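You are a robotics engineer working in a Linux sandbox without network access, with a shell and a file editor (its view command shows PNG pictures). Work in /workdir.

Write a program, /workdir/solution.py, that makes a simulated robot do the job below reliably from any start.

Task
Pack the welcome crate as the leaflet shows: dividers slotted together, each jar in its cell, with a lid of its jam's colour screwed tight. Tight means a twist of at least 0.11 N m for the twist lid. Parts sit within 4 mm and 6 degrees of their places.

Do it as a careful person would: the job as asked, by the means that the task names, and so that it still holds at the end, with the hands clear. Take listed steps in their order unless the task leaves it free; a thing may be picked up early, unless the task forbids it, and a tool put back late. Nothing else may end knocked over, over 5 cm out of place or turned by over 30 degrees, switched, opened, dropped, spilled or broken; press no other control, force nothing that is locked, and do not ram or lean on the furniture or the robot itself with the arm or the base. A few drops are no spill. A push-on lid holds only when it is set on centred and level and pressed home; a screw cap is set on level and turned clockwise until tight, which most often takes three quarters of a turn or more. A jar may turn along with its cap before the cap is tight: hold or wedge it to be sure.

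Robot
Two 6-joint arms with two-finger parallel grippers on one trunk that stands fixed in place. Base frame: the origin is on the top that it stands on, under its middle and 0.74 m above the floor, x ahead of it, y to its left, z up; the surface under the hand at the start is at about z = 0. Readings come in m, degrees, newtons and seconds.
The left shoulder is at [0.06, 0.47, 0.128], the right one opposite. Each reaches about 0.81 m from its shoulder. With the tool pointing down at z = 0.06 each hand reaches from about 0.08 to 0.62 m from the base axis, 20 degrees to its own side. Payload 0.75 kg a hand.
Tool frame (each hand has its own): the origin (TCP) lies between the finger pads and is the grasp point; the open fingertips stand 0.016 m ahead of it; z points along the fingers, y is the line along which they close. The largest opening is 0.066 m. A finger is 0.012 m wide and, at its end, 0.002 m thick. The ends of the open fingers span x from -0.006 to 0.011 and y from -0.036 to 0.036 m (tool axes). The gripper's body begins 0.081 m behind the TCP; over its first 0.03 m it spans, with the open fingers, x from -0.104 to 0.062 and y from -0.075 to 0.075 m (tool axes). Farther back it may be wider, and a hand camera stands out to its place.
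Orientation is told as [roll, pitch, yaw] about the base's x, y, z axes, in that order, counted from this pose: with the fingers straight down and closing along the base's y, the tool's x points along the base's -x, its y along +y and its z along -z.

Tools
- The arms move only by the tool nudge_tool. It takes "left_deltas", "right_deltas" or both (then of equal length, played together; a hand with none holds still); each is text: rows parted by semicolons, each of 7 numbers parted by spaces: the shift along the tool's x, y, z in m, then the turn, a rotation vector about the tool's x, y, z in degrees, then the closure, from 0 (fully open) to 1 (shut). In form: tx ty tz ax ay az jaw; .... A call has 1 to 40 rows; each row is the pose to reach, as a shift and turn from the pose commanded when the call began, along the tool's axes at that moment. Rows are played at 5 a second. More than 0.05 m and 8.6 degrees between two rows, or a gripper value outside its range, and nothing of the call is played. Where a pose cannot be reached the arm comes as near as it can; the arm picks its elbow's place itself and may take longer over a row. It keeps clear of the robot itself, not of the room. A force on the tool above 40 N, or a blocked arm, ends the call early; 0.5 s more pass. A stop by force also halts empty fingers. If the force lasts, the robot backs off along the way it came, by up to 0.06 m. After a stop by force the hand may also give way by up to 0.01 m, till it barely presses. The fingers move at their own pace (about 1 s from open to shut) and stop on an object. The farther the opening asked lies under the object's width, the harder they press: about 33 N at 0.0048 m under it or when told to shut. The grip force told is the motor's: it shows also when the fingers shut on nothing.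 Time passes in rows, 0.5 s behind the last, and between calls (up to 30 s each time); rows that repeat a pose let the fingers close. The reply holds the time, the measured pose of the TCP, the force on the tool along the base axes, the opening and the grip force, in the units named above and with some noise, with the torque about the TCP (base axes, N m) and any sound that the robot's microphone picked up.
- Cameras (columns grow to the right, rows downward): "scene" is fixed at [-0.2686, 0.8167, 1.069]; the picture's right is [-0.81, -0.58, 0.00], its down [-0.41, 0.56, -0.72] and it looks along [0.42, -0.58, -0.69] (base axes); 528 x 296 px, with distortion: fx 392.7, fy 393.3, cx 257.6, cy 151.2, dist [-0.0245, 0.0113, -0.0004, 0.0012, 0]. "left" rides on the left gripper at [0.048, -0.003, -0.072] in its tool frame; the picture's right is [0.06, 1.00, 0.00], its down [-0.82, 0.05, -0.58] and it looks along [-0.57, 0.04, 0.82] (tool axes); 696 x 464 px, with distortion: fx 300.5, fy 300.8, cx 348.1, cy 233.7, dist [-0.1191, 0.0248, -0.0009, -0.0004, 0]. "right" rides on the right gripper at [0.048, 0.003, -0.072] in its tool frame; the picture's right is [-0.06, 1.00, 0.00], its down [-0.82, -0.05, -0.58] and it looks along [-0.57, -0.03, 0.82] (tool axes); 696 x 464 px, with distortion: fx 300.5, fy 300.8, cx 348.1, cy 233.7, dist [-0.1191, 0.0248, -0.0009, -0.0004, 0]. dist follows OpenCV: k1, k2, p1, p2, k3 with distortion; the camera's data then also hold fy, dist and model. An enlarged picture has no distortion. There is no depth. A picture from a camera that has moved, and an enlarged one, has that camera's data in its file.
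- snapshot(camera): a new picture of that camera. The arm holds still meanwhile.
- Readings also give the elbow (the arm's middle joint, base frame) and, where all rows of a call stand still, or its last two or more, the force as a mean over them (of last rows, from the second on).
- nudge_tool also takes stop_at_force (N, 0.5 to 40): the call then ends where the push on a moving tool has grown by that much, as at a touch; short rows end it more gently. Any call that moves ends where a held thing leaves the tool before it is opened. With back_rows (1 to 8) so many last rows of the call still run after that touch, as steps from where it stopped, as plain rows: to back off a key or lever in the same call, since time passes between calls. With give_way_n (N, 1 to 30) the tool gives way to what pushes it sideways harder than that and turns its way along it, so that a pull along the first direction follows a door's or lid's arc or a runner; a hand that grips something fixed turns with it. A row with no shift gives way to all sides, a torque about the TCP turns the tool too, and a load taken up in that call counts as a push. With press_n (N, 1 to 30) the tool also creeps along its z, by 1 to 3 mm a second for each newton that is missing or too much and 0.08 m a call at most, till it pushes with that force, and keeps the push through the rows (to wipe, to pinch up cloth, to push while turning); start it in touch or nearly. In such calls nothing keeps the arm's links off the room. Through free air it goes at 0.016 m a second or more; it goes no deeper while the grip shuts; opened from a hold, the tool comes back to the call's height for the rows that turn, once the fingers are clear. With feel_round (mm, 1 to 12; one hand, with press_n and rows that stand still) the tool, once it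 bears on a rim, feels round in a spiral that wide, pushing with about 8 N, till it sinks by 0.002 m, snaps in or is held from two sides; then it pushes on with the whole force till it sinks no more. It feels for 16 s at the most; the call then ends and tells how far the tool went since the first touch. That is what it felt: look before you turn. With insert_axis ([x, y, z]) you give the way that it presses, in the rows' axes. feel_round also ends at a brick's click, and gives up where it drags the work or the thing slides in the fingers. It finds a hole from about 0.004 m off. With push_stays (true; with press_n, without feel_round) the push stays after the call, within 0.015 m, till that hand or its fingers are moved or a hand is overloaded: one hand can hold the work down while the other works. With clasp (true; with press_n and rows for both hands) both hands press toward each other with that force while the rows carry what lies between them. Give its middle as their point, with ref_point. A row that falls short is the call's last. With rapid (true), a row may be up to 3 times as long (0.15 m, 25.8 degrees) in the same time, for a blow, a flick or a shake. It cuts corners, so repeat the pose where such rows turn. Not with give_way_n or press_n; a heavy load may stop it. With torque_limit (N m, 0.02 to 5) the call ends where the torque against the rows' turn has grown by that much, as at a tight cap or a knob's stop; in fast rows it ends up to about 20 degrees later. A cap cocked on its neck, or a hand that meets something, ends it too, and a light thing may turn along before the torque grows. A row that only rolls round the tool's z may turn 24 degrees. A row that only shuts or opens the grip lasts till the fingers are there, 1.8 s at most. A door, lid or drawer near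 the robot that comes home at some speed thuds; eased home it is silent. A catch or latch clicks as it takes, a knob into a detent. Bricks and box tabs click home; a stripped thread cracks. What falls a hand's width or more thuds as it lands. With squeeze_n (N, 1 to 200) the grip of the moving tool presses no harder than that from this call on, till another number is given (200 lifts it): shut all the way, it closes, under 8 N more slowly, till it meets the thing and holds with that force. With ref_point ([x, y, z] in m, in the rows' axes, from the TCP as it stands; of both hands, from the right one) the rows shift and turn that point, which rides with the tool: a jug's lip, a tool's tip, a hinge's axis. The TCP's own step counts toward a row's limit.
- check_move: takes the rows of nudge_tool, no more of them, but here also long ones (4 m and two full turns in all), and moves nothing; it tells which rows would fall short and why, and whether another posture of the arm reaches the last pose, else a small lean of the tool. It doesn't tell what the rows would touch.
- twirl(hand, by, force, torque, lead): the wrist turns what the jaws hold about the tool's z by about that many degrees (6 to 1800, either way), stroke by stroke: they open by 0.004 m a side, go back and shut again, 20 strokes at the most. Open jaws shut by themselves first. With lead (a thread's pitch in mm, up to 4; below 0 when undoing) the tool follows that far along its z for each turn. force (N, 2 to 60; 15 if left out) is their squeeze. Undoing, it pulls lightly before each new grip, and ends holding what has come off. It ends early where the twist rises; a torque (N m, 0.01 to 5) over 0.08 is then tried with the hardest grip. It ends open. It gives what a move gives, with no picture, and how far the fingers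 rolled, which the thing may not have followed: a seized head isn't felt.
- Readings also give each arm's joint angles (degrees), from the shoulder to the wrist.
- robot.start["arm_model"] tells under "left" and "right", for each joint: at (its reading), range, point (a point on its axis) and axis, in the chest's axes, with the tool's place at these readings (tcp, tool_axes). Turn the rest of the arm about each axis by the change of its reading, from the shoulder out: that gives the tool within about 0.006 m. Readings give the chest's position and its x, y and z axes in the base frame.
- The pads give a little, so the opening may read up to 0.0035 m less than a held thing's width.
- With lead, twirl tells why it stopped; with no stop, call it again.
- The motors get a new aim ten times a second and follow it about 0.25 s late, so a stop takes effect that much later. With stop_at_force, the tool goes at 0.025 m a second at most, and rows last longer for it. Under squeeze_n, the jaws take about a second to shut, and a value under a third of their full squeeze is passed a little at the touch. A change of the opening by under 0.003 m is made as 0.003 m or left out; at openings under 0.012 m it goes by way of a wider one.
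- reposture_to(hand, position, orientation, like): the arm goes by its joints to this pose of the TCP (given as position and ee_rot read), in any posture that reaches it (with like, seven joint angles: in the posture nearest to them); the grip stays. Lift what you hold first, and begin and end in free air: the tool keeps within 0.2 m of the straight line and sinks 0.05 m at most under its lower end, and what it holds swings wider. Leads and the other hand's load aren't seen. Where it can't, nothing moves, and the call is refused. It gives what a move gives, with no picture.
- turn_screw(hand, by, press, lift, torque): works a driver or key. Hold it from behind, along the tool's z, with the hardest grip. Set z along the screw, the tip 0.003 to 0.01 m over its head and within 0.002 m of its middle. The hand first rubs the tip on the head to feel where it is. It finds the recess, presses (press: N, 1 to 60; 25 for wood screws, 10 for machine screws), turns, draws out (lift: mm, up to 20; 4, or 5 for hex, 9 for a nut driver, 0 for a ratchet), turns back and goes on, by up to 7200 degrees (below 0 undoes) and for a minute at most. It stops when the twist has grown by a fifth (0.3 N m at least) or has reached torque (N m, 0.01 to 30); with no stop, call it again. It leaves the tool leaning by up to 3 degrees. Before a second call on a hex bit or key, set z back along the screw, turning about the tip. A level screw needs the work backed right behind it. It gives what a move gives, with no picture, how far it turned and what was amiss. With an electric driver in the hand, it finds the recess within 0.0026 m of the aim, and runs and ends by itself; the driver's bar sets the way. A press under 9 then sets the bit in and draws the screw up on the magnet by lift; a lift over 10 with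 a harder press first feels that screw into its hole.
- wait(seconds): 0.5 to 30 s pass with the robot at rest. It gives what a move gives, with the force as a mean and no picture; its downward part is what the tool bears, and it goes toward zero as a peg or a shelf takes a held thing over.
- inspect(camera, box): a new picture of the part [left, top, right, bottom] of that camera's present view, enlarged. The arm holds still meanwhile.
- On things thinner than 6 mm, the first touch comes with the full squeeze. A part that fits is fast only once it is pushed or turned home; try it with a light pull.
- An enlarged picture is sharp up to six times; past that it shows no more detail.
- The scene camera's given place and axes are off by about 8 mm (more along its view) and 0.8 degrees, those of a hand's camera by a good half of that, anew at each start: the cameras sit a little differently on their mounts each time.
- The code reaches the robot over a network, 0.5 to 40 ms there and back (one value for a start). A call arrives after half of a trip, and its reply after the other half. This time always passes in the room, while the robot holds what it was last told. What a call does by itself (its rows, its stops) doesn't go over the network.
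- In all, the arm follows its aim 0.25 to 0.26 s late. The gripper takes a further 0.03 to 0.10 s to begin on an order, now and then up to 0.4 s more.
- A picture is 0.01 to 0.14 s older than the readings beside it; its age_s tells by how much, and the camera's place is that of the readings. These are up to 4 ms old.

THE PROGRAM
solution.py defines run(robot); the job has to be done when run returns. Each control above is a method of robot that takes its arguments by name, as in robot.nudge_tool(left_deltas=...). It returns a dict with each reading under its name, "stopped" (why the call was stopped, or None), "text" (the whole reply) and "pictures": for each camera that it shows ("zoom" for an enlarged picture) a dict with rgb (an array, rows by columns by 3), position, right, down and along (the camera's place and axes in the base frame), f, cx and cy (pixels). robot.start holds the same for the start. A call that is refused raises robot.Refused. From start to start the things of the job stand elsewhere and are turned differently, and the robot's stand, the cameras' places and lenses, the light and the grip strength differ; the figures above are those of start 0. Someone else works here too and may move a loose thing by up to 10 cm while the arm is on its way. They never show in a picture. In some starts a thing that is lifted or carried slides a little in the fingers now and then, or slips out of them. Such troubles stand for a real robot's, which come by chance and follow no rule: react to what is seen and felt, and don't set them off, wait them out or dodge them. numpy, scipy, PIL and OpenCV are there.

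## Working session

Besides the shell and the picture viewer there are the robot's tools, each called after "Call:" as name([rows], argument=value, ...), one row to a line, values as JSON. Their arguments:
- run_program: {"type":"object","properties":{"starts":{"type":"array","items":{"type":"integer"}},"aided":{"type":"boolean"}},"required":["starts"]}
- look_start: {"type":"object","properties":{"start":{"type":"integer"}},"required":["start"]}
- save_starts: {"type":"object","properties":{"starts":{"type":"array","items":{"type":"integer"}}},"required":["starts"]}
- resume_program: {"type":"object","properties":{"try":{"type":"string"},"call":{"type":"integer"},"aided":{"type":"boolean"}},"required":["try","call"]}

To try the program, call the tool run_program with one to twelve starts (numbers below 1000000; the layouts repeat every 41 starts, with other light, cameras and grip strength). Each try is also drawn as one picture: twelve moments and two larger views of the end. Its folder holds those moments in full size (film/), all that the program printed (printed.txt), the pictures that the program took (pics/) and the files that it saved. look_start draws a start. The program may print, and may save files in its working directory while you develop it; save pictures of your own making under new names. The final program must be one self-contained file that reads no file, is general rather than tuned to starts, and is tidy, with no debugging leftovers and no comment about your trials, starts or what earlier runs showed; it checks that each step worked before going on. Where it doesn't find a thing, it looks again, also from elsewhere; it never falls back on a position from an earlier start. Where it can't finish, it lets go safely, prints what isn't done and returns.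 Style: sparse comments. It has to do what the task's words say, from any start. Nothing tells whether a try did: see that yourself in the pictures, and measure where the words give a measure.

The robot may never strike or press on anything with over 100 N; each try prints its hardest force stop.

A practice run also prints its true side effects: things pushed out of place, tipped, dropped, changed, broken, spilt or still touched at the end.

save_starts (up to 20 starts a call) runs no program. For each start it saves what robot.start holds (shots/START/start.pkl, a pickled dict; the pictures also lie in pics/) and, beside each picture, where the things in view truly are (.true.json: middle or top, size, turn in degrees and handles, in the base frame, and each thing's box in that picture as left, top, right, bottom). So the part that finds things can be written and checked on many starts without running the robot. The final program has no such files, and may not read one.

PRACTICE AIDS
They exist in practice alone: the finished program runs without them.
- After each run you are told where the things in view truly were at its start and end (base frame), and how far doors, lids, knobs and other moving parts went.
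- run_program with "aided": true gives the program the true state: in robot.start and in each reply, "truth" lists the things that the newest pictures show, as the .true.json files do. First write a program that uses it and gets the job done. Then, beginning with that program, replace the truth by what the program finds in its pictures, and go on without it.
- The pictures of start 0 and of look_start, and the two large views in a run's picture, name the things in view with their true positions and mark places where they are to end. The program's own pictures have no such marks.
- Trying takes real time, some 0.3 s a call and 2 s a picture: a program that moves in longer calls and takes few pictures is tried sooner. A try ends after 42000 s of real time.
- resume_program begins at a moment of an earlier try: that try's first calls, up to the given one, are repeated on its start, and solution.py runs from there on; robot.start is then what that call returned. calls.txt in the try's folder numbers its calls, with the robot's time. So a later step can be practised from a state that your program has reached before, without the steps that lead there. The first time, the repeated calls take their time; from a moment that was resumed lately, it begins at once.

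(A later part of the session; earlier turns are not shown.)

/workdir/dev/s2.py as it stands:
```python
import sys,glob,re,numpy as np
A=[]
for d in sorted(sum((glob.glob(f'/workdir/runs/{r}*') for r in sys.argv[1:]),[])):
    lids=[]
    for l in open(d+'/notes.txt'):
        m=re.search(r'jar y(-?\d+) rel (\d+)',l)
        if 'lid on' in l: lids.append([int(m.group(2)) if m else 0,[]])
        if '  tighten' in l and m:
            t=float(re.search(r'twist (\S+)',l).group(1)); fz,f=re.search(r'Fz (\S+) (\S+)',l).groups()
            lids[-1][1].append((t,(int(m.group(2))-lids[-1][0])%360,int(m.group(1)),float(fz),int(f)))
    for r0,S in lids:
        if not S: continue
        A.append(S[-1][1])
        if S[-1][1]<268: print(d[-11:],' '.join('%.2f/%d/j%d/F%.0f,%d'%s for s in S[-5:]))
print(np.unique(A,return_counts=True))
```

Call:
run_program(starts=[200,201,202,203,205,206,207,208,209,210,211,46], aided=true)

```text
start 200: the program ran to its end; ended at 1308 s after 961 calls; force stops 2, the hardest at 40 N; side effects: none; picture: runs/044_start200/film.png
truly, at the start (base frame, m): welcome crate middle [0.342, 0.019, 0.023], turned 4.0 degrees; long divider middle [0.486, -0.267, 0.027], turned -109.0 degrees; short divider middle [0.448, -0.254, 0.027], turned -109.0 degrees; short divider middle [0.41, -0.241, 0.027], turned -109.0 degrees; small damson jam jar middle [0.215, -0.108, 0.033], turned -6.0 degrees; small damson jam jar middle [0.332, 0.417, 0.033], turned 173.0 degrees; small gooseberry jam jar middle [0.135, 0.335, 0.033], turned 124.0 degrees; small gooseberry jam jar middle [0.305, 0.217, 0.033], turned -140.0 degrees; small marmalade jar middle [0.4, 0.27, 0.033], turned 103.0 degrees; small marmalade jar middle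 [0.2, 0.223, 0.033], turned 179.0 degrees; twist lid middle [0.33, -0.119, 0.006], turned 14.0 degrees; twist lid middle [0.271, -0.328, 0.006], turned -8.0 degrees; twist lid middle [0.254, -0.209, 0.006], turned 49.0 degrees; twist lid middle [0.108, -0.207, 0.006], turned -114.0 degrees; twist lid middle [0.155, 0.101, 0.006], turned 165.0 degrees; twist lid middle [0.688, -0.099, 0.006], turned -11.0 degrees
truly, at the end (base frame, m): welcome crate middle [0.284, -0.01, 0.023], turned 0.0 degrees; long divider middle [0.284, -0.011, 0.025], turned -180.0 degrees; short divider middle [0.253, -0.011, 0.025], turned -90.0 degrees; short divider middle [0.315, -0.01, 0.025], turned 91.0 degrees; small damson jam jar middle [0.221, -0.043, 0.039], turned -11.0 degrees; small damson jam jar middle [0.223, 0.019, 0.039], turned 106.0 degrees; small gooseberry jam jar middle [0.285, 0.019, 0.039], turned 112.0 degrees; small gooseberry jam jar middle [0.285, -0.042, 0.039], turned -159.0 degrees; small marmalade jar middle [0.346, 0.021, 0.039], turned 86.0 degrees; small marmalade jar middle [0.346, -0.04, 0.039], turned 171.0 degrees; twist lid middle [0.223, 0.019, 0.069], turned -150.0 degrees; twist lid middle [0.221, -0.043, 0.069], turned -107.0 degrees; twist lid middle [0.285, 0.019, 0.069], turned -96.0 degrees; twist lid middle [0.285, -0.042, 0.069], turned 80.0 degrees; twist lid middle [0.346, 0.021, 0.069], turned 43.0 degrees; twist lid middle [0.346, -0.04, 0.069], turned -66.0 degrees
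short divider: the divider did not go home
marmalade jar: the marmalade jar does not show where it was
The crate is packed.

start 201: the program ran to its end; ended at 1166 s after 863 calls; force stops 0; side effects: none; picture: runs/044_start201/film.png
truly, at the start (base frame, m): welcome crate middle [0.437, -0.065, 0.023], turned -5.0 degrees; long divider middle [0.451, -0.36, 0.027], turned -58.0 degrees; short divider middle [0.417, -0.381, 0.027], turned -58.0 degrees; short divider middle [0.383, -0.402, 0.027], turned -58.0 degrees; small damson jam jar middle [0.259, -0.101, 0.033], turned -70.0 degrees; small damson jam jar middle [0.233, 0.062, 0.033], turned -71.0 degrees; small gooseberry jam jar middle [0.43, 0.16, 0.033], turned -114.0 degrees; small gooseberry jam jar middle [0.56, 0.255, 0.033], turned 99.0 degrees; small marmalade jar middle [0.335, 0.128, 0.033], turned -172.0 degrees; small marmalade jar middle [0.169, 0.375, 0.033], turned -121.0 degrees; twist lid middle [0.428, -0.192, 0.006], turned -44.0 degrees; twist lid middle [0.293, -0.471, 0.006], turned -43.0 degrees; twist lid middle [0.122, -0.329, 0.006], turned 69.0 degrees; twist lid middle [0.302, -0.217, 0.006], turned -140.0 degrees; twist lid middle [0.256, -0.304, 0.006], turned 78.0 degrees; twist lid middle [0.115, -0.015, 0.006], turned -72.0 degrees
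truly, at the end (base frame, m): welcome crate middle [0.257, -0.057, 0.023], turned -5.0 degrees; long divider middle [0.257, -0.057, 0.025], turned -5.0 degrees; short divider middle [0.226, -0.055, 0.025], turned 84.0 degrees; short divider middle [0.287, -0.061, 0.025], turned 85.0 degrees; small damson jam jar middle [0.192, -0.084, 0.039], turned -71.0 degrees; small damson jam jar middle [0.198, -0.021, 0.039], turned -96.0 degrees; small gooseberry jam jar middle [0.254, -0.089, 0.039], turned 57.0 degrees; small gooseberry jam jar middle [0.259, -0.027, 0.039], turned 29.0 degrees; small marmalade jar middle [0.316, -0.096, 0.039], turned -35.0 degrees; small marmalade jar middle [0.32, -0.033, 0.039], turned 79.0 degrees; twist lid middle [0.192, -0.084, 0.069], turned -158.0 degrees; twist lid middle [0.198, -0.021, 0.069], turned -120.0 degrees; twist lid middle [0.259, -0.027, 0.069], turned -85.0 degrees; twist lid middle [0.254, -0.089, 0.069], turned 96.0 degrees; twist lid middle [0.316, -0.096, 0.069], turned -57.0 degrees; twist lid middle [0.32, -0.033, 0.069], turned 163.0 degrees
The crate is packed.

start 202: the program ran to its end; ended at 1265 s after 903 calls; force stops 0; side effects: none; picture: runs/044_start202/film.png
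truly, at the start (base frame, m): welcome crate middle [0.235, 0.154, 0.023], turned 28.0 degrees; long divider middle [0.398, -0.025, 0.027], turned -89.0 degrees; short divider middle [0.358, -0.026, 0.027], turned -89.0 degrees; short divider middle [0.318, -0.026, 0.027], turned -89.0 degrees; small damson jam jar middle [0.512, 0.4, 0.033], turned 75.0 degrees; small damson jam jar middle [0.273, 0.456, 0.033], turned 48.0 degrees; small gooseberry jam jar middle [0.367, 0.401, 0.033], turned 45.0 degrees; small gooseberry jam jar middle [0.137, 0.334, 0.033], turned -171.0 degrees; small marmalade jar middle [0.458, 0.189, 0.033], turned 24.0 degrees; small marmalade jar middle [0.266, 0.338, 0.033], turned 151.0 degrees; twist lid middle [0.546, -0.087, 0.006], turned 56.0 degrees; twist lid middle [0.453, -0.172, 0.006], turned -169.0 degrees; twist lid middle [0.274, -0.224, 0.006], turned -93.0 degrees; twist lid middle [0.286, -0.369, 0.006], turned -50.0 degrees; twist lid middle [0.089, -0.226, 0.006], turned -8.0 degrees; divider stand middle [0.358, -0.026, 0.01], turned -89.0 degrees
truly, at the end (base frame, m): welcome crate middle [0.212, 0.065, 0.023], turned 87.0 degrees; long divider middle [0.211, 0.065, 0.025], turned -93.0 degrees; short divider middle [0.213, 0.096, 0.025], turned -3.0 degrees; short divider middle [0.21, 0.034, 0.025], turned 177.0 degrees; small damson jam jar middle [0.182, 0.129, 0.039], turned -1.0 degrees; small damson jam jar middle [0.243, 0.126, 0.039], turned -36.0 degrees; small gooseberry jam jar middle [0.241, 0.062, 0.039], turned -45.0 degrees; small gooseberry jam jar middle [0.178, 0.066, 0.039], turned 144.0 degrees; small marmalade jar middle [0.237, 0.001, 0.039], turned -29.0 degrees; small marmalade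 jar middle [0.176, 0.003, 0.039], turned 61.0 degrees; twist lid middle [0.243, 0.126, 0.069], turned 47.0 degrees; twist lid middle [0.182, 0.129, 0.069], turned -74.0 degrees; twist lid middle [0.241, 0.062, 0.069], turned 38.0 degrees; twist lid middle [0.178, 0.066, 0.069], turned 134.0 degrees; twist lid middle [0.176, 0.003, 0.069], turned -172.0 degrees; twist lid middle [0.237, 0.001, 0.069], turned 174.0 degrees
marmalade jar: the marmalade jar does not show where it was
The crate is packed.

start 203: the program ran to its end; ended at 1123 s after 833 calls; force stops 0; side effects: none; picture: runs/044_start203/film.png
truly, at the start (base frame, m): welcome crate middle [0.317, -0.058, 0.023], turned -97.0 degrees; long divider middle [0.525, -0.262, 0.027], turned -62.0 degrees; short divider middle [0.49, -0.281, 0.027], turned -62.0 degrees; short divider middle [0.454, -0.3, 0.027], turned -62.0 degrees; small damson jam jar middle [0.375, 0.108, 0.033], turned -56.0 degrees; small damson jam jar middle [0.484, 0.179, 0.033], turned 86.0 degrees; small gooseberry jam jar middle [0.203, 0.275, 0.033], turned -113.0 degrees; small gooseberry jam jar middle [0.334, 0.195, 0.033], turned 103.0 degrees; small marmalade jar middle [0.45, -0.035, 0.033], turned -92.0 degrees; small marmalade jar middle [0.193, 0.107, 0.033], turned 25.0 degrees; twist lid middle [0.241, -0.434, 0.006], turned -88.0 degrees; twist lid middle [0.312, -0.463, 0.006], turned -96.0 degrees; twist lid middle [0.126, -0.045, 0.006], turned 156.0 degrees; twist lid middle [0.155, -0.239, 0.006], turned 120.0 degrees; twist lid middle [0.171, -0.358, 0.006], turned 122.0 degrees; twist lid middle [0.371, -0.225, 0.006], turned 113.0 degrees
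truly, at the end (base frame, m): welcome crate middle [0.313, -0.061, 0.023], turned -97.0 degrees; long divider middle [0.312, -0.061, 0.025], turned 83.0 degrees; short divider middle [0.316, -0.03, 0.025], turned -8.0 degrees; short divider middle [0.308, -0.092, 0.025], turned -7.0 degrees; small damson jam jar middle [0.288, 0.005, 0.039], turned -71.0 degrees; small damson jam jar middle [0.351, -0.005, 0.039], turned 42.0 degrees; small gooseberry jam jar middle [0.281, -0.055, 0.039], turned 89.0 degrees; small gooseberry jam jar middle [0.343, -0.064, 0.039], turned -134.0 degrees; small marmalade jar middle [0.336, -0.126, 0.039], turned -97.0 degrees; small marmalade jar middle [0.275, -0.117, 0.039], turned -15.0 degrees; twist lid middle [0.288, 0.005, 0.069], turned 179.0 degrees; twist lid middle [0.351, -0.005, 0.069], turned 163.0 degrees; twist lid middle [0.343, -0.064, 0.069], turned 38.0 degrees; twist lid middle [0.281, -0.055, 0.069], turned -37.0 degrees; twist lid middle [0.336, -0.126, 0.069], turned -22.0 degrees; twist lid middle [0.275, -0.117, 0.069], turned -45.0 degrees
damson jar: the jar has been moved
The crate is packed.

start 205: the program ran to its end; ended at 1225 s after 850 calls; force stops 0; side effects: none; picture: runs/044_start205/film.png
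truly, at the start (base frame, m): welcome crate middle [0.311, -0.047, 0.023], turned -90.0 degrees; long divider middle [0.475, -0.341, 0.027], turned -120.0 degrees; short divider middle [0.44, -0.321, 0.027], turned -120.0 degrees; short divider middle [0.406, -0.301, 0.027], turned -120.0 degrees; small damson jam jar middle [0.429, 0.14, 0.033], turned -2.0 degrees; small damson jam jar middle [0.064, 0.159, 0.033], turned -18.0 degrees; small gooseberry jam jar middle [0.293, 0.218, 0.033], turned -13.0 degrees; small gooseberry jam jar middle [0.366, 0.404, 0.033], turned -49.0 degrees; small marmalade jar middle [0.456, 0.273, 0.033], turned 74.0 degrees; small marmalade jar middle [0.146, 0.279, 0.033], turned -87.0 degrees; twist lid middle [0.269, -0.264, 0.006], turned -151.0 degrees; twist lid middle [0.086, -0.319, 0.006], turned -24.0 degrees; twist lid middle [0.184, -0.332, 0.006], turned 131.0 degrees; twist lid middle [0.275, -0.408, 0.006], turned -84.0 degrees; twist lid middle [0.111, -0.03, 0.006], turned 168.0 degrees; twist lid middle [0.335, -0.484, 0.006], turned -179.0 degrees
truly, at the end (base frame, m): welcome crate middle [0.231, -0.029, 0.023], turned -90.0 degrees; long divider middle [0.231, -0.029, 0.025], turned -90.0 degrees; short divider middle [0.231, 0.002, 0.025], turned -180.0 degrees; short divider middle [0.231, -0.06, 0.025], turned 180.0 degrees; small damson jam jar middle [0.262, 0.034, 0.039], turned -30.0 degrees; small damson jam jar middle [0.201, 0.034, 0.039], turned -15.0 degrees; small gooseberry jam jar middle [0.201, -0.028, 0.039], turned -63.0 degrees; small gooseberry jam jar middle [0.262, -0.028, 0.039], turned -138.0 degrees; small marmalade jar middle [0.263, -0.091, 0.039], turned 7.0 degrees; small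 marmalade jar middle [0.2, -0.09, 0.039], turned 27.0 degrees; twist lid middle [0.201, 0.034, 0.069], turned 90.0 degrees; twist lid middle [0.262, 0.034, 0.069], turned 164.0 degrees; twist lid middle [0.201, -0.028, 0.069], turned 1.0 degrees; twist lid middle [0.262, -0.028, 0.069], turned 139.0 degrees; twist lid middle [0.263, -0.091, 0.069], turned 41.0 degrees; twist lid middle [0.2, -0.09, 0.069], turned 92.0 degrees
gooseberry lid: the lid has been moved
The crate is packed.

start 206: the program ran to its end; ended at 1167 s after 833 calls; force stops 0; side effects: none; picture: runs/044_start206/film.png
truly, at the start (base frame, m): welcome crate middle [0.34, -0.01, 0.023], turned 104.0 degrees; long divider middle [0.478, -0.26, 0.027], turned -92.0 degrees; short divider middle [0.438, -0.259, 0.027], turned -92.0 degrees; short divider middle [0.398, -0.257, 0.027], turned -92.0 degrees; small damson jam jar middle [0.322, 0.244, 0.033], turned 90.0 degrees; small damson jam jar middle [0.175, 0.215, 0.033], turned 68.0 degrees; small gooseberry jam jar middle [0.345, 0.367, 0.033], turned -126.0 degrees; small gooseberry jam jar middle [0.196, 0.376, 0.033], turned 137.0 degrees; small marmalade jar middle [0.461, 0.263, 0.033], turned -121.0 degrees; small marmalade jar middle [0.529, 0.378, 0.033], turned 107.0 degrees; twist lid middle [0.198, -0.062, 0.006], turned 134.0 degrees; twist lid middle [0.045, -0.339, 0.006], turned -80.0 degrees; twist lid middle [0.351, -0.381, 0.006], turned -103.0 degrees; twist lid middle [0.129, 0.027, 0.006], turned -65.0 degrees; twist lid middle [0.248, -0.227, 0.006], turned -108.0 degrees; twist lid middle [0.044, -0.222, 0.006], turned -80.0 degrees
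truly, at the end (base frame, m): welcome crate middle [0.336, -0.013, 0.023], turned 104.0 degrees; long divider middle [0.336, -0.013, 0.025], turned -75.0 degrees; short divider middle [0.329, 0.017, 0.025], turned 16.0 degrees; short divider middle [0.344, -0.043, 0.025], turned -166.0 degrees; small damson jam jar middle [0.35, 0.054, 0.039], turned 46.0 degrees; small damson jam jar middle [0.289, 0.039, 0.039], turned 46.0 degrees; small gooseberry jam jar middle [0.307, -0.02, 0.039], turned 158.0 degrees; small gooseberry jam jar middle [0.365, -0.004, 0.039], turned 101.0 degrees; small marmalade jar middle [0.383, -0.065, 0.039], turned -163.0 degrees; small marmalade jar middle [0.321, -0.082, 0.039], turned 48.0 degrees; twist lid middle [0.35, 0.054, 0.069], turned -11.0 degrees; twist lid middle [0.289, 0.039, 0.069], turned -47.0 degrees; twist lid middle [0.307, -0.02, 0.069], turned 135.0 degrees; twist lid middle [0.365, -0.004, 0.069], turned 134.0 degrees; twist lid middle [0.383, -0.065, 0.069], turned 110.0 degrees; twist lid middle [0.321, -0.082, 0.069], turned 88.0 degrees
The crate is packed.

start 207: the program ran to its end; ended at 1221 s after 886 calls; force stops 1, the hardest at 40 N; side effects: none; picture: runs/044_start207/film.png
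truly, at the start (base frame, m): welcome crate middle [0.387, -0.037, 0.023], turned -72.0 degrees; long divider middle [0.519, -0.491, 0.027], turned -97.0 degrees; short divider middle [0.479, -0.487, 0.027], turned -97.0 degrees; short divider middle [0.439, -0.482, 0.027], turned -97.0 degrees; small damson jam jar middle [0.243, 0.012, 0.033], turned -8.0 degrees; small damson jam jar middle [0.08, -0.078, 0.033], turned 113.0 degrees; small gooseberry jam jar middle [0.305, 0.221, 0.033], turned -172.0 degrees; small gooseberry jam jar middle [0.091, 0.197, 0.033], turned -155.0 degrees; small marmalade jar middle [0.464, 0.309, 0.033], turned -139.0 degrees; small marmalade jar middle [0.204, 0.099, 0.033], turned -13.0 degrees; twist lid middle [0.221, -0.481, 0.006], turned -132.0 degrees; twist lid middle [0.163, -0.296, 0.006], turned 49.0 degrees; twist lid middle [0.246, -0.247, 0.006], turned 170.0 degrees; twist lid middle [0.233, -0.375, 0.006], turned -86.0 degrees; twist lid middle [0.302, -0.323, 0.006], turned -96.0 degrees; twist lid middle [0.471, -0.203, 0.006], turned 51.0 degrees
truly, at the end (base frame, m): welcome crate middle [0.383, -0.039, 0.023], turned -72.0 degrees; long divider middle [0.383, -0.04, 0.025], turned -72.0 degrees; short divider middle [0.392, -0.069, 0.025], turned -162.0 degrees; short divider middle [0.373, -0.01, 0.025], turned 17.0 degrees; small damson jam jar middle [0.373, -0.108, 0.039], turned -41.0 degrees; small damson jam jar middle [0.431, -0.088, 0.039], turned 53.0 degrees; small gooseberry jam jar middle [0.352, -0.049, 0.039], turned -14.0 degrees; small gooseberry jam jar middle [0.411, -0.029, 0.039], turned 60.0 degrees; small marmalade jar middle [0.334, 0.008, 0.039], turned 165.0 degrees; small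 marmalade jar middle [0.393, 0.029, 0.039], turned -17.0 degrees; twist lid middle [0.373, -0.108, 0.069], turned 129.0 degrees; twist lid middle [0.431, -0.088, 0.069], turned -125.0 degrees; twist lid middle [0.411, -0.029, 0.069], turned 5.0 degrees; twist lid middle [0.352, -0.049, 0.069], turned 120.0 degrees; twist lid middle [0.393, 0.029, 0.069], turned 156.0 degrees; twist lid middle [0.334, 0.008, 0.069], turned -84.0 degrees
The crate is packed.

start 208: the program ran to its end; ended at 1380 s after 959 calls; force stops 0; side effects: none; picture: runs/044_start208/film.png
truly, at the start (base frame, m): welcome crate middle [0.435, -0.117, 0.023], turned 79.0 degrees; long divider middle [0.521, -0.505, 0.027], turned -111.0 degrees; short divider middle [0.483, -0.49, 0.027], turned -111.0 degrees; short divider middle [0.446, -0.476, 0.027], turned -111.0 degrees; small damson jam jar middle [0.133, 0.055, 0.033], turned 114.0 degrees; small damson jam jar middle [0.204, 0.278, 0.033], turned 45.0 degrees; small gooseberry jam jar middle [0.246, 0.158, 0.033], turned 108.0 degrees; small gooseberry jam jar middle [0.454, 0.076, 0.033], turned 143.0 degrees; small marmalade jar middle [0.343, 0.272, 0.033], turned 43.0 degrees; small marmalade jar middle [0.241, 0.053, 0.033], turned -141.0 degrees; twist lid middle [0.339, -0.592, 0.006], turned 10.0 degrees; twist lid middle [0.462, -0.323, 0.006], turned -102.0 degrees; twist lid middle [0.177, -0.599, 0.006], turned -134.0 degrees; twist lid middle [0.252, -0.331, 0.006], turned -23.0 degrees; twist lid middle [0.123, -0.344, 0.006], turned -135.0 degrees; twist lid middle [0.17, -0.085, 0.006], turned 20.0 degrees
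truly, at the end (base frame, m): welcome crate middle [0.314, -0.052, 0.023], turned 19.0 degrees; long divider middle [0.314, -0.052, 0.025], turned -161.0 degrees; short divider middle [0.343, -0.042, 0.025], turned -71.0 degrees; short divider middle [0.285, -0.062, 0.025], turned -72.0 degrees; small damson jam jar middle [0.383, -0.061, 0.039], turned 50.0 degrees; small damson jam jar middle [0.364, -0.001, 0.039], turned -16.0 degrees; small gooseberry jam jar middle [0.322, -0.081, 0.039], turned 77.0 degrees; small gooseberry jam jar middle [0.303, -0.022, 0.039], turned 96.0 degrees; small marmalade jar middle [0.243, -0.042, 0.039], turned -3.0 degrees; small marmalade jar middle [0.265, -0.102, 0.039], turned -157.0 degrees; twist lid middle [0.383, -0.061, 0.069], turned -81.0 degrees; twist lid middle [0.364, -0.001, 0.069], turned 93.0 degrees; twist lid middle [0.322, -0.081, 0.069], turned -175.0 degrees; twist lid middle [0.303, -0.022, 0.069], turned 125.0 degrees; twist lid middle [0.243, -0.042, 0.069], turned 57.0 degrees; twist lid middle [0.265, -0.102, 0.069], turned -91.0 degrees
marmalade jar: the jar has been moved
The crate is packed.

start 209: the program ran to its end; ended at 1153 s after 835 calls; force stops 0; side effects: none; picture: runs/044_start209/film.png
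truly, at the start (base frame, m): welcome crate middle [0.37, -0.019, 0.023], turned -174.0 degrees; long divider middle [0.471, -0.357, 0.027], turned -82.0 degrees; short divider middle [0.432, -0.362, 0.027], turned -82.0 degrees; short divider middle [0.392, -0.368, 0.027], turned -82.0 degrees; small damson jam jar middle [0.127, -0.015, 0.033], turned -82.0 degrees; small damson jam jar middle [0.172, -0.125, 0.033], turned -170.0 degrees; small gooseberry jam jar middle [0.124, 0.079, 0.033], turned 142.0 degrees; small gooseberry jam jar middle [0.302, 0.348, 0.033], turned 16.0 degrees; small marmalade jar middle [0.314, 0.119, 0.033], turned 60.0 degrees; small marmalade jar middle [0.181, 0.234, 0.033], turned 3.0 degrees; twist lid middle [0.561, -0.476, 0.006], turned 179.0 degrees; twist lid middle [0.548, -0.328, 0.006], turned 12.0 degrees; twist lid middle [0.308, -0.221, 0.006], turned 156.0 degrees; twist lid middle [0.316, -0.368, 0.006], turned -66.0 degrees; twist lid middle [0.289, -0.529, 0.006], turned -153.0 degrees; twist lid middle [0.213, -0.362, 0.006], turned -17.0 degrees
truly, at the end (base frame, m): welcome crate middle [0.311, -0.041, 0.023], turned -175.0 degrees; long divider middle [0.311, -0.042, 0.025], turned -175.0 degrees; short divider middle [0.342, -0.039, 0.025], turned -84.0 degrees; short divider middle [0.281, -0.045, 0.025], turned -85.0 degrees; small damson jam jar middle [0.376, -0.066, 0.039], turned -44.0 degrees; small damson jam jar middle [0.371, -0.005, 0.039], turned 150.0 degrees; small gooseberry jam jar middle [0.315, -0.073, 0.039], turned 83.0 degrees; small gooseberry jam jar middle [0.307, -0.011, 0.039], turned -40.0 degrees; small marmalade jar middle [0.253, -0.08, 0.039], turned -131.0 degrees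; small marmalade jar middle [0.247, -0.017, 0.039], turned -27.0 degrees; twist lid middle [0.376, -0.066, 0.069], turned 81.0 degrees; twist lid middle [0.371, -0.005, 0.069], turned -100.0 degrees; twist lid middle [0.315, -0.073, 0.069], turned 11.0 degrees; twist lid middle [0.307, -0.011, 0.069], turned 161.0 degrees; twist lid middle [0.253, -0.08, 0.069], turned 128.0 degrees; twist lid middle [0.247, -0.017, 0.069], turned -141.0 degrees
The crate is packed.

start 210: the program ran to its end; ended at 1169 s after 843 calls; force stops 1, the hardest at 40 N; side effects: none; picture: runs/044_start210/film.png
truly, at the start (base frame, m): welcome crate middle [0.383, 0.032, 0.023], turned 169.0 degrees; long divider middle [0.49, -0.339, 0.027], turned -97.0 degrees; short divider middle [0.45, -0.334, 0.027], turned -97.0 degrees; short divider middle [0.411, -0.329, 0.027], turned -97.0 degrees; small damson jam jar middle [0.442, 0.168, 0.033], turned 149.0 degrees; small damson jam jar middle [0.287, 0.418, 0.033], turned 43.0 degrees; small gooseberry jam jar middle [0.214, 0.075, 0.033], turned 65.0 degrees; small gooseberry jam jar middle [0.229, 0.175, 0.033], turned 40.0 degrees; small marmalade jar middle [0.323, 0.291, 0.033], turned 60.0 degrees; small marmalade jar middle [0.058, 0.244, 0.033], turned -30.0 degrees; twist lid middle [0.237, -0.437, 0.006], turned -140.0 degrees; twist lid middle [0.263, -0.107, 0.006], turned -47.0 degrees; twist lid middle [0.112, -0.064, 0.006], turned -36.0 degrees; twist lid middle [0.461, -0.19, 0.006], turned -81.0 degrees; twist lid middle [0.28, -0.206, 0.006], turned 74.0 degrees; twist lid middle [0.317, -0.316, 0.006], turned -23.0 degrees
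truly, at the end (base frame, m): welcome crate middle [0.274, 0.01, 0.023], turned 154.0 degrees; long divider middle [0.274, 0.01, 0.025], turned 154.0 degrees; short divider middle [0.246, 0.023, 0.025], turned -116.0 degrees; short divider middle [0.302, -0.004, 0.025], turned -117.0 degrees; small damson jam jar middle [0.205, 0.009, 0.039], turned 95.0 degrees; small damson jam jar middle [0.23, 0.067, 0.039], turned -57.0 degrees; small gooseberry jam jar middle [0.262, -0.017, 0.039], turned 33.0 degrees; small gooseberry jam jar middle [0.29, 0.037, 0.039], turned 9.0 degrees; small marmalade jar middle [0.318, -0.045, 0.039], turned 157.0 degrees; small marmalade jar middle [0.345, 0.009, 0.039], turned -16.0 degrees; twist lid middle [0.205, 0.009, 0.069], turned 136.0 degrees; twist lid middle [0.23, 0.067, 0.069], turned 143.0 degrees; twist lid middle [0.29, 0.037, 0.069], turned -160.0 degrees; twist lid middle [0.262, -0.017, 0.069], turned 156.0 degrees; twist lid middle [0.345, 0.009, 0.069], turned -71.0 degrees; twist lid middle [0.318, -0.045, 0.069], turned -145.0 degrees
The crate is packed.

start 211: the program ran to its end; ended at 1116 s after 832 calls; force stops 1, the hardest at 40 N; side effects: none; picture: runs/044_start211/film.png
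truly, at the start (base frame, m): welcome crate middle [0.266, 0.076, 0.023], turned 81.0 degrees; long divider middle [0.509, -0.316, 0.027], turned -83.0 degrees; short divider middle [0.469, -0.321, 0.027], turned -83.0 degrees; short divider middle [0.43, -0.325, 0.027], turned -83.0 degrees; small damson jam jar middle [0.31, -0.117, 0.033], turned 141.0 degrees; small damson jam jar middle [0.333, 0.249, 0.033], turned 121.0 degrees; small gooseberry jam jar middle [0.053, 0.094, 0.033], turned -113.0 degrees; small gooseberry jam jar middle [0.501, 0.374, 0.033], turned 47.0 degrees; small marmalade jar middle [0.445, 0.14, 0.033], turned -157.0 degrees; small marmalade jar middle [0.047, 0.299, 0.033], turned 73.0 degrees; twist lid middle [0.354, -0.271, 0.006], turned -80.0 degrees; twist lid middle [-0.018, -0.207, 0.006], turned 169.0 degrees; twist lid middle [0.431, -0.105, 0.006], turned 104.0 degrees; twist lid middle [0.222, -0.171, 0.006], turned -65.0 degrees; twist lid middle [0.316, -0.363, 0.006], turned -114.0 degrees; twist lid middle [0.202, -0.097, 0.006], turned -95.0 degrees
truly, at the end (base frame, m): welcome crate middle [0.244, 0.022, 0.023], turned -9.0 degrees; long divider middle [0.244, 0.023, 0.025], turned 171.0 degrees; short divider middle [0.214, 0.027, 0.025], turned -98.0 degrees; short divider middle [0.274, 0.018, 0.025], turned -98.0 degrees; small damson jam jar middle [0.18, 0.001, 0.039], turned 150.0 degrees; small damson jam jar middle [0.188, 0.063, 0.039], turned 88.0 degrees; small gooseberry jam jar middle [0.24, -0.007, 0.039], turned 96.0 degrees; small gooseberry jam jar middle [0.249, 0.053, 0.039], turned -17.0 degrees; small marmalade jar middle [0.31, 0.044, 0.039], turned 171.0 degrees; small marmalade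 jar middle [0.3, -0.017, 0.039], turned 96.0 degrees; twist lid middle [0.188, 0.063, 0.069], turned 179.0 degrees; twist lid middle [0.18, 0.001, 0.069], turned -11.0 degrees; twist lid middle [0.249, 0.053, 0.069], turned -20.0 degrees; twist lid middle [0.24, -0.007, 0.069], turned 161.0 degrees; twist lid middle [0.3, -0.017, 0.069], turned 152.0 degrees; twist lid middle [0.31, 0.044, 0.069], turned 1.0 degrees
The crate is packed.

start 46: the program ran to its end; ended at 1175 s after 854 calls; force stops 1, the hardest at 40 N; side effects: none; picture: runs/044_start46/film.png
truly, at the start (base frame, m): welcome crate middle [0.383, 0.032, 0.023], turned 169.0 degrees; long divider middle [0.49, -0.339, 0.027], turned -97.0 degrees; short divider middle [0.45, -0.334, 0.027], turned -97.0 degrees; short divider middle [0.411, -0.329, 0.027], turned -97.0 degrees; small damson jam jar middle [0.442, 0.168, 0.033], turned 149.0 degrees; small damson jam jar middle [0.287, 0.418, 0.033], turned 43.0 degrees; small gooseberry jam jar middle [0.214, 0.075, 0.033], turned 65.0 degrees; small gooseberry jam jar middle [0.229, 0.175, 0.033], turned 40.0 degrees; small marmalade jar middle [0.323, 0.291, 0.033], turned 60.0 degrees; small marmalade jar middle [0.058, 0.244, 0.033], turned -30.0 degrees; twist lid middle [0.237, -0.437, 0.006], turned -140.0 degrees; twist lid middle [0.263, -0.107, 0.006], turned -47.0 degrees; twist lid middle [0.112, -0.064, 0.006], turned -36.0 degrees; twist lid middle [0.461, -0.19, 0.006], turned -81.0 degrees; twist lid middle [0.28, -0.206, 0.006], turned 74.0 degrees; twist lid middle [0.317, -0.316, 0.006], turned -23.0 degrees
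truly, at the end (base frame, m): welcome crate middle [0.277, 0.01, 0.023], turned 154.0 degrees; long divider middle [0.276, 0.01, 0.025], turned 154.0 degrees; short divider middle [0.249, 0.023, 0.025], turned -116.0 degrees; short divider middle [0.305, -0.004, 0.025], turned -116.0 degrees; small damson jam jar middle [0.208, 0.009, 0.039], turned 82.0 degrees; small damson jam jar middle [0.234, 0.067, 0.039], turned -47.0 degrees; small gooseberry jam jar middle [0.263, -0.016, 0.039], turned 33.0 degrees; small gooseberry jam jar middle [0.289, 0.036, 0.039], turned 15.0 degrees; small marmalade jar middle [0.346, 0.012, 0.039], turned 6.0 degrees; small marmalade jar middle [0.319, -0.043, 0.039], turned -9.0 degrees; twist lid middle [0.208, 0.009, 0.069], turned 128.0 degrees; twist lid middle [0.234, 0.067, 0.069], turned 158.0 degrees; twist lid middle [0.289, 0.036, 0.069], turned -159.0 degrees; twist lid middle [0.263, -0.016, 0.069], turned 156.0 degrees; twist lid middle [0.346, 0.012, 0.069], turned -79.0 degrees; twist lid middle [0.319, -0.043, 0.069], turned -146.0 degrees
long divider: the gooseberry jar does not show where it was
The crate is packed.
```

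```bash
cd /workdir; python dev/score.py 044 | cut -c1-200; python dev/s2.py 044 | cut -c1-200; cat dev/score.py
```

```text
044_start200 {'der': (3, 1.0), 'jar': (6, 2.2), 'lid': (6, 2.2)} yaw 1  [270, 270, 271, 270, 270, 270] [1, 0, 0, 0, 0, 0] rubs 0
044_start201 {'der': (3, 1.4), 'jar': (6, 3.0), 'lid': (6, 3.0)} yaw 1  [270, 270, 270, 269, 270, 270] [0, 0, 0, 0, 1, 0] rubs 0
044_start202 {'der': (3, 1.0), 'jar': (6, 3.2), 'lid': (6, 3.2)} yaw 0  [270, 270, 270, 270, 270, 270] [0, 0, 0, 0, 0, 0] rubs 0
044_start203 {'der': (3, 1.0), 'jar': (6, 2.2), 'lid': (6, 2.2)} yaw 1  [271, 270, 270, 269, 270, 270] [0, 1, 1, 0, 0, 0] rubs 0
044_start205 {'der': (3, 0.0), 'jar': (6, 1.4), 'lid': (6, 1.4)} yaw 0  [270, 269, 270, 270, 271, 271] [0, 1, 0, 0, 0, 0] rubs 0
044_start206 {'der': (3, 1.0), 'jar': (6, 2.2), 'lid': (6, 2.2)} yaw 2  [271, 271, 269, 270, 270, 270] [0, 0, -1, 0, 0, 0] rubs 0
044_start207 {'der': (3, 1.0), 'jar': (6, 2.2), 'lid': (6, 2.2)} yaw 1  [270, 270, 270, 285, 271, 271] [-1, 0, 0, 1, 1, 0] rubs 0
044_start208 {'der': (3, 0.0), 'jar': (6, 2.8), 'lid': (6, 2.8)} yaw 1  [270, 269, 269, 271, 272, 270] [-1, -1, -1, -1, 0, 0] rubs 0
044_start209 {'der': (3, 1.4), 'jar': (6, 3.2), 'lid': (6, 3.2)} yaw 1  [271, 271, 277, 270, 270, 271] [1, 1, 1, 0, 0, 0] rubs 0
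044_start210 {'der': (3, 1.0), 'jar': (6, 3.2), 'lid': (6, 3.2)} yaw 1  der z25 t1 [270, 270, 269, 270, 270, 270] [0, 0, 0, 0, 0, 0] rubs 0
044_start211 {'der': (3, 1.4), 'jar': (6, 2.2), 'lid': (6, 2.2)} yaw 1  [269, 270, 270, 270, 270, 270] [0, 0, 0, 1, 0, 0] rubs 0
/044_start46 {'der': (3, 1.0), 'jar': (6, 2.2), 'lid': (6, 2.2)} yaw 0  [270, 271, 271, 271, 270, 271] [0, 0, 0, 0, 0, 0] rubs 0
(array([269, 270, 271, 272, 277, 285]), array([ 8, 45, 16,  1,  1,  1]))
import sys,glob,pickle,re,numpy as np
for d in sorted(glob.glob(f'/workdir/runs/{sys.argv[1]}*')):
    L=[l for l in open(d+'/notes.txt') if '] done TRUE' in l]
    if not L: print(d[-12:],'nothing'); continue
    P=re.findall(r'(\w+)\((-?\d+),(-?\d+),(-?\d+)( y(-?\d+))?( t\d+)?\)',L[-1]); e={'der':[],'jar':[],'lid':[]}; yaw=0; odd=''
    for k,x,y,z,_,a,t in P:
        x,y,z=map(int,(x,y,z)); g=[(0,0),(31,0),(-31,0)] if k=='der' else [(i,j) for i in (0,62,-62) for j in (31,-31)]
        e[k].append(min(np.hypot(x-i,y-j) for i,j in g)); yaw=max(yaw,abs(int(a or 0)))
        if abs(z-{'der':25,'jar':39,'lid':69}[k])>0 or t: odd+=f' {k} z{z}{t}'
    turns=[]; on=[]
    for l in open(d+'/notes.txt'):
        m=re.search(r'rel (\d+)',l)
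        if 'lid on' in l: r0=int(m.group(1)) if m else 0; turns.append(None); on.append(round(float(l.split('[')[2].split(']')[0].split()[2])))
        if '  tighten' in l and m: turns[-1]=(int(m.group(1))-r0)%360
    print(d[-12:],{k:(len(v),round(float(max(v or [0])),1)) for k,v in e.items()},'yaw',yaw,odd,turns,on,'rubs',open(d+'/notes.txt').read().count(' rub '))
```

```bash
cd /workdir && cat dev/build.py && ls dev src 2>/dev/null && python dev/build.py && wc solution.py && python -m py_compile solution.py && grep -n -E "note|true_|truth|checkpoint|traceback|leaflet_score|#D" solution.py
```

```text
import sys,glob,base64
def text(): return ''.join(open(f).read() for f in sorted(glob.glob('/workdir/src/*.py')))
if __name__=='__main__':
    t=text()
    if len(sys.argv)==1: t=''.join(l for l in t.splitlines(True) if not l.rstrip().endswith('#D'))
    open('/workdir/solution.py','w').write(t+''.join('\n\n'+(open('/workdir/dev/'+f).read() if f.endswith('.py') else '_CK=%r\n'%base64.b64encode(open(f,'rb').read())) for f in sys.argv[1:]))
dev:
R.pkl
a1.py
a2.py
a3.py
a4.py
a5.py
a6.py
a7.py
a8.py
base.py
build.py
c1.py
c2.py
c3.py
d1.py
d10.py
d2.py
d3.py
d4.py
d5.py
d6.py
d7.py
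d8.py
d9.py
e1.py
e10.py
e11.py
e12.py
e13.py
e2.py
e3.py
e4.py
e40.py
e41.py
e5.py
e6.py
e7.py
e8.py
e9.py
ed.py
f1.sh
finals.pkl
g1.py
g2.py
g3.py
g4.py
g5.py
g6.py
k1.py
k2.py
k3.py
k4.py
k5.py
kin.py
lib.py
m1.py
m2.py
m3.py
m4.py
m5.py
m6.py
m7.py
m8.py
mont.py
n1.py
n2.py
n3.py
n4.py
n5.py
n6.py
n7.py
p1.py
p2.py
p3.py
r1.py
r2.py
r3.py
resume.py
s1.py
s2.py
s3.py
score.py
src_old
sum.py
t1.py
t2.py
t3.py
t4.py
t5.py
t6.py
trace.py
truth.py
u1.py
u2.py
u3.py
v1.py
v2.py
vis0.py
w1.py
w2.py
w3.py
w4.py
w5.py
x0.py
x1.py

src:
00_head.py
10_arm.py
20_view.py
30_shapes.py
40_finding.py
50_world.py
55_room.py
60_worker.py
65_plan.py
70_handling.py
80_packer.py
  2371  13429 111261 solution.pySorry: IndentationError: expected an indented block after 'if' statement on line 325 (solution.py, line 326)
```

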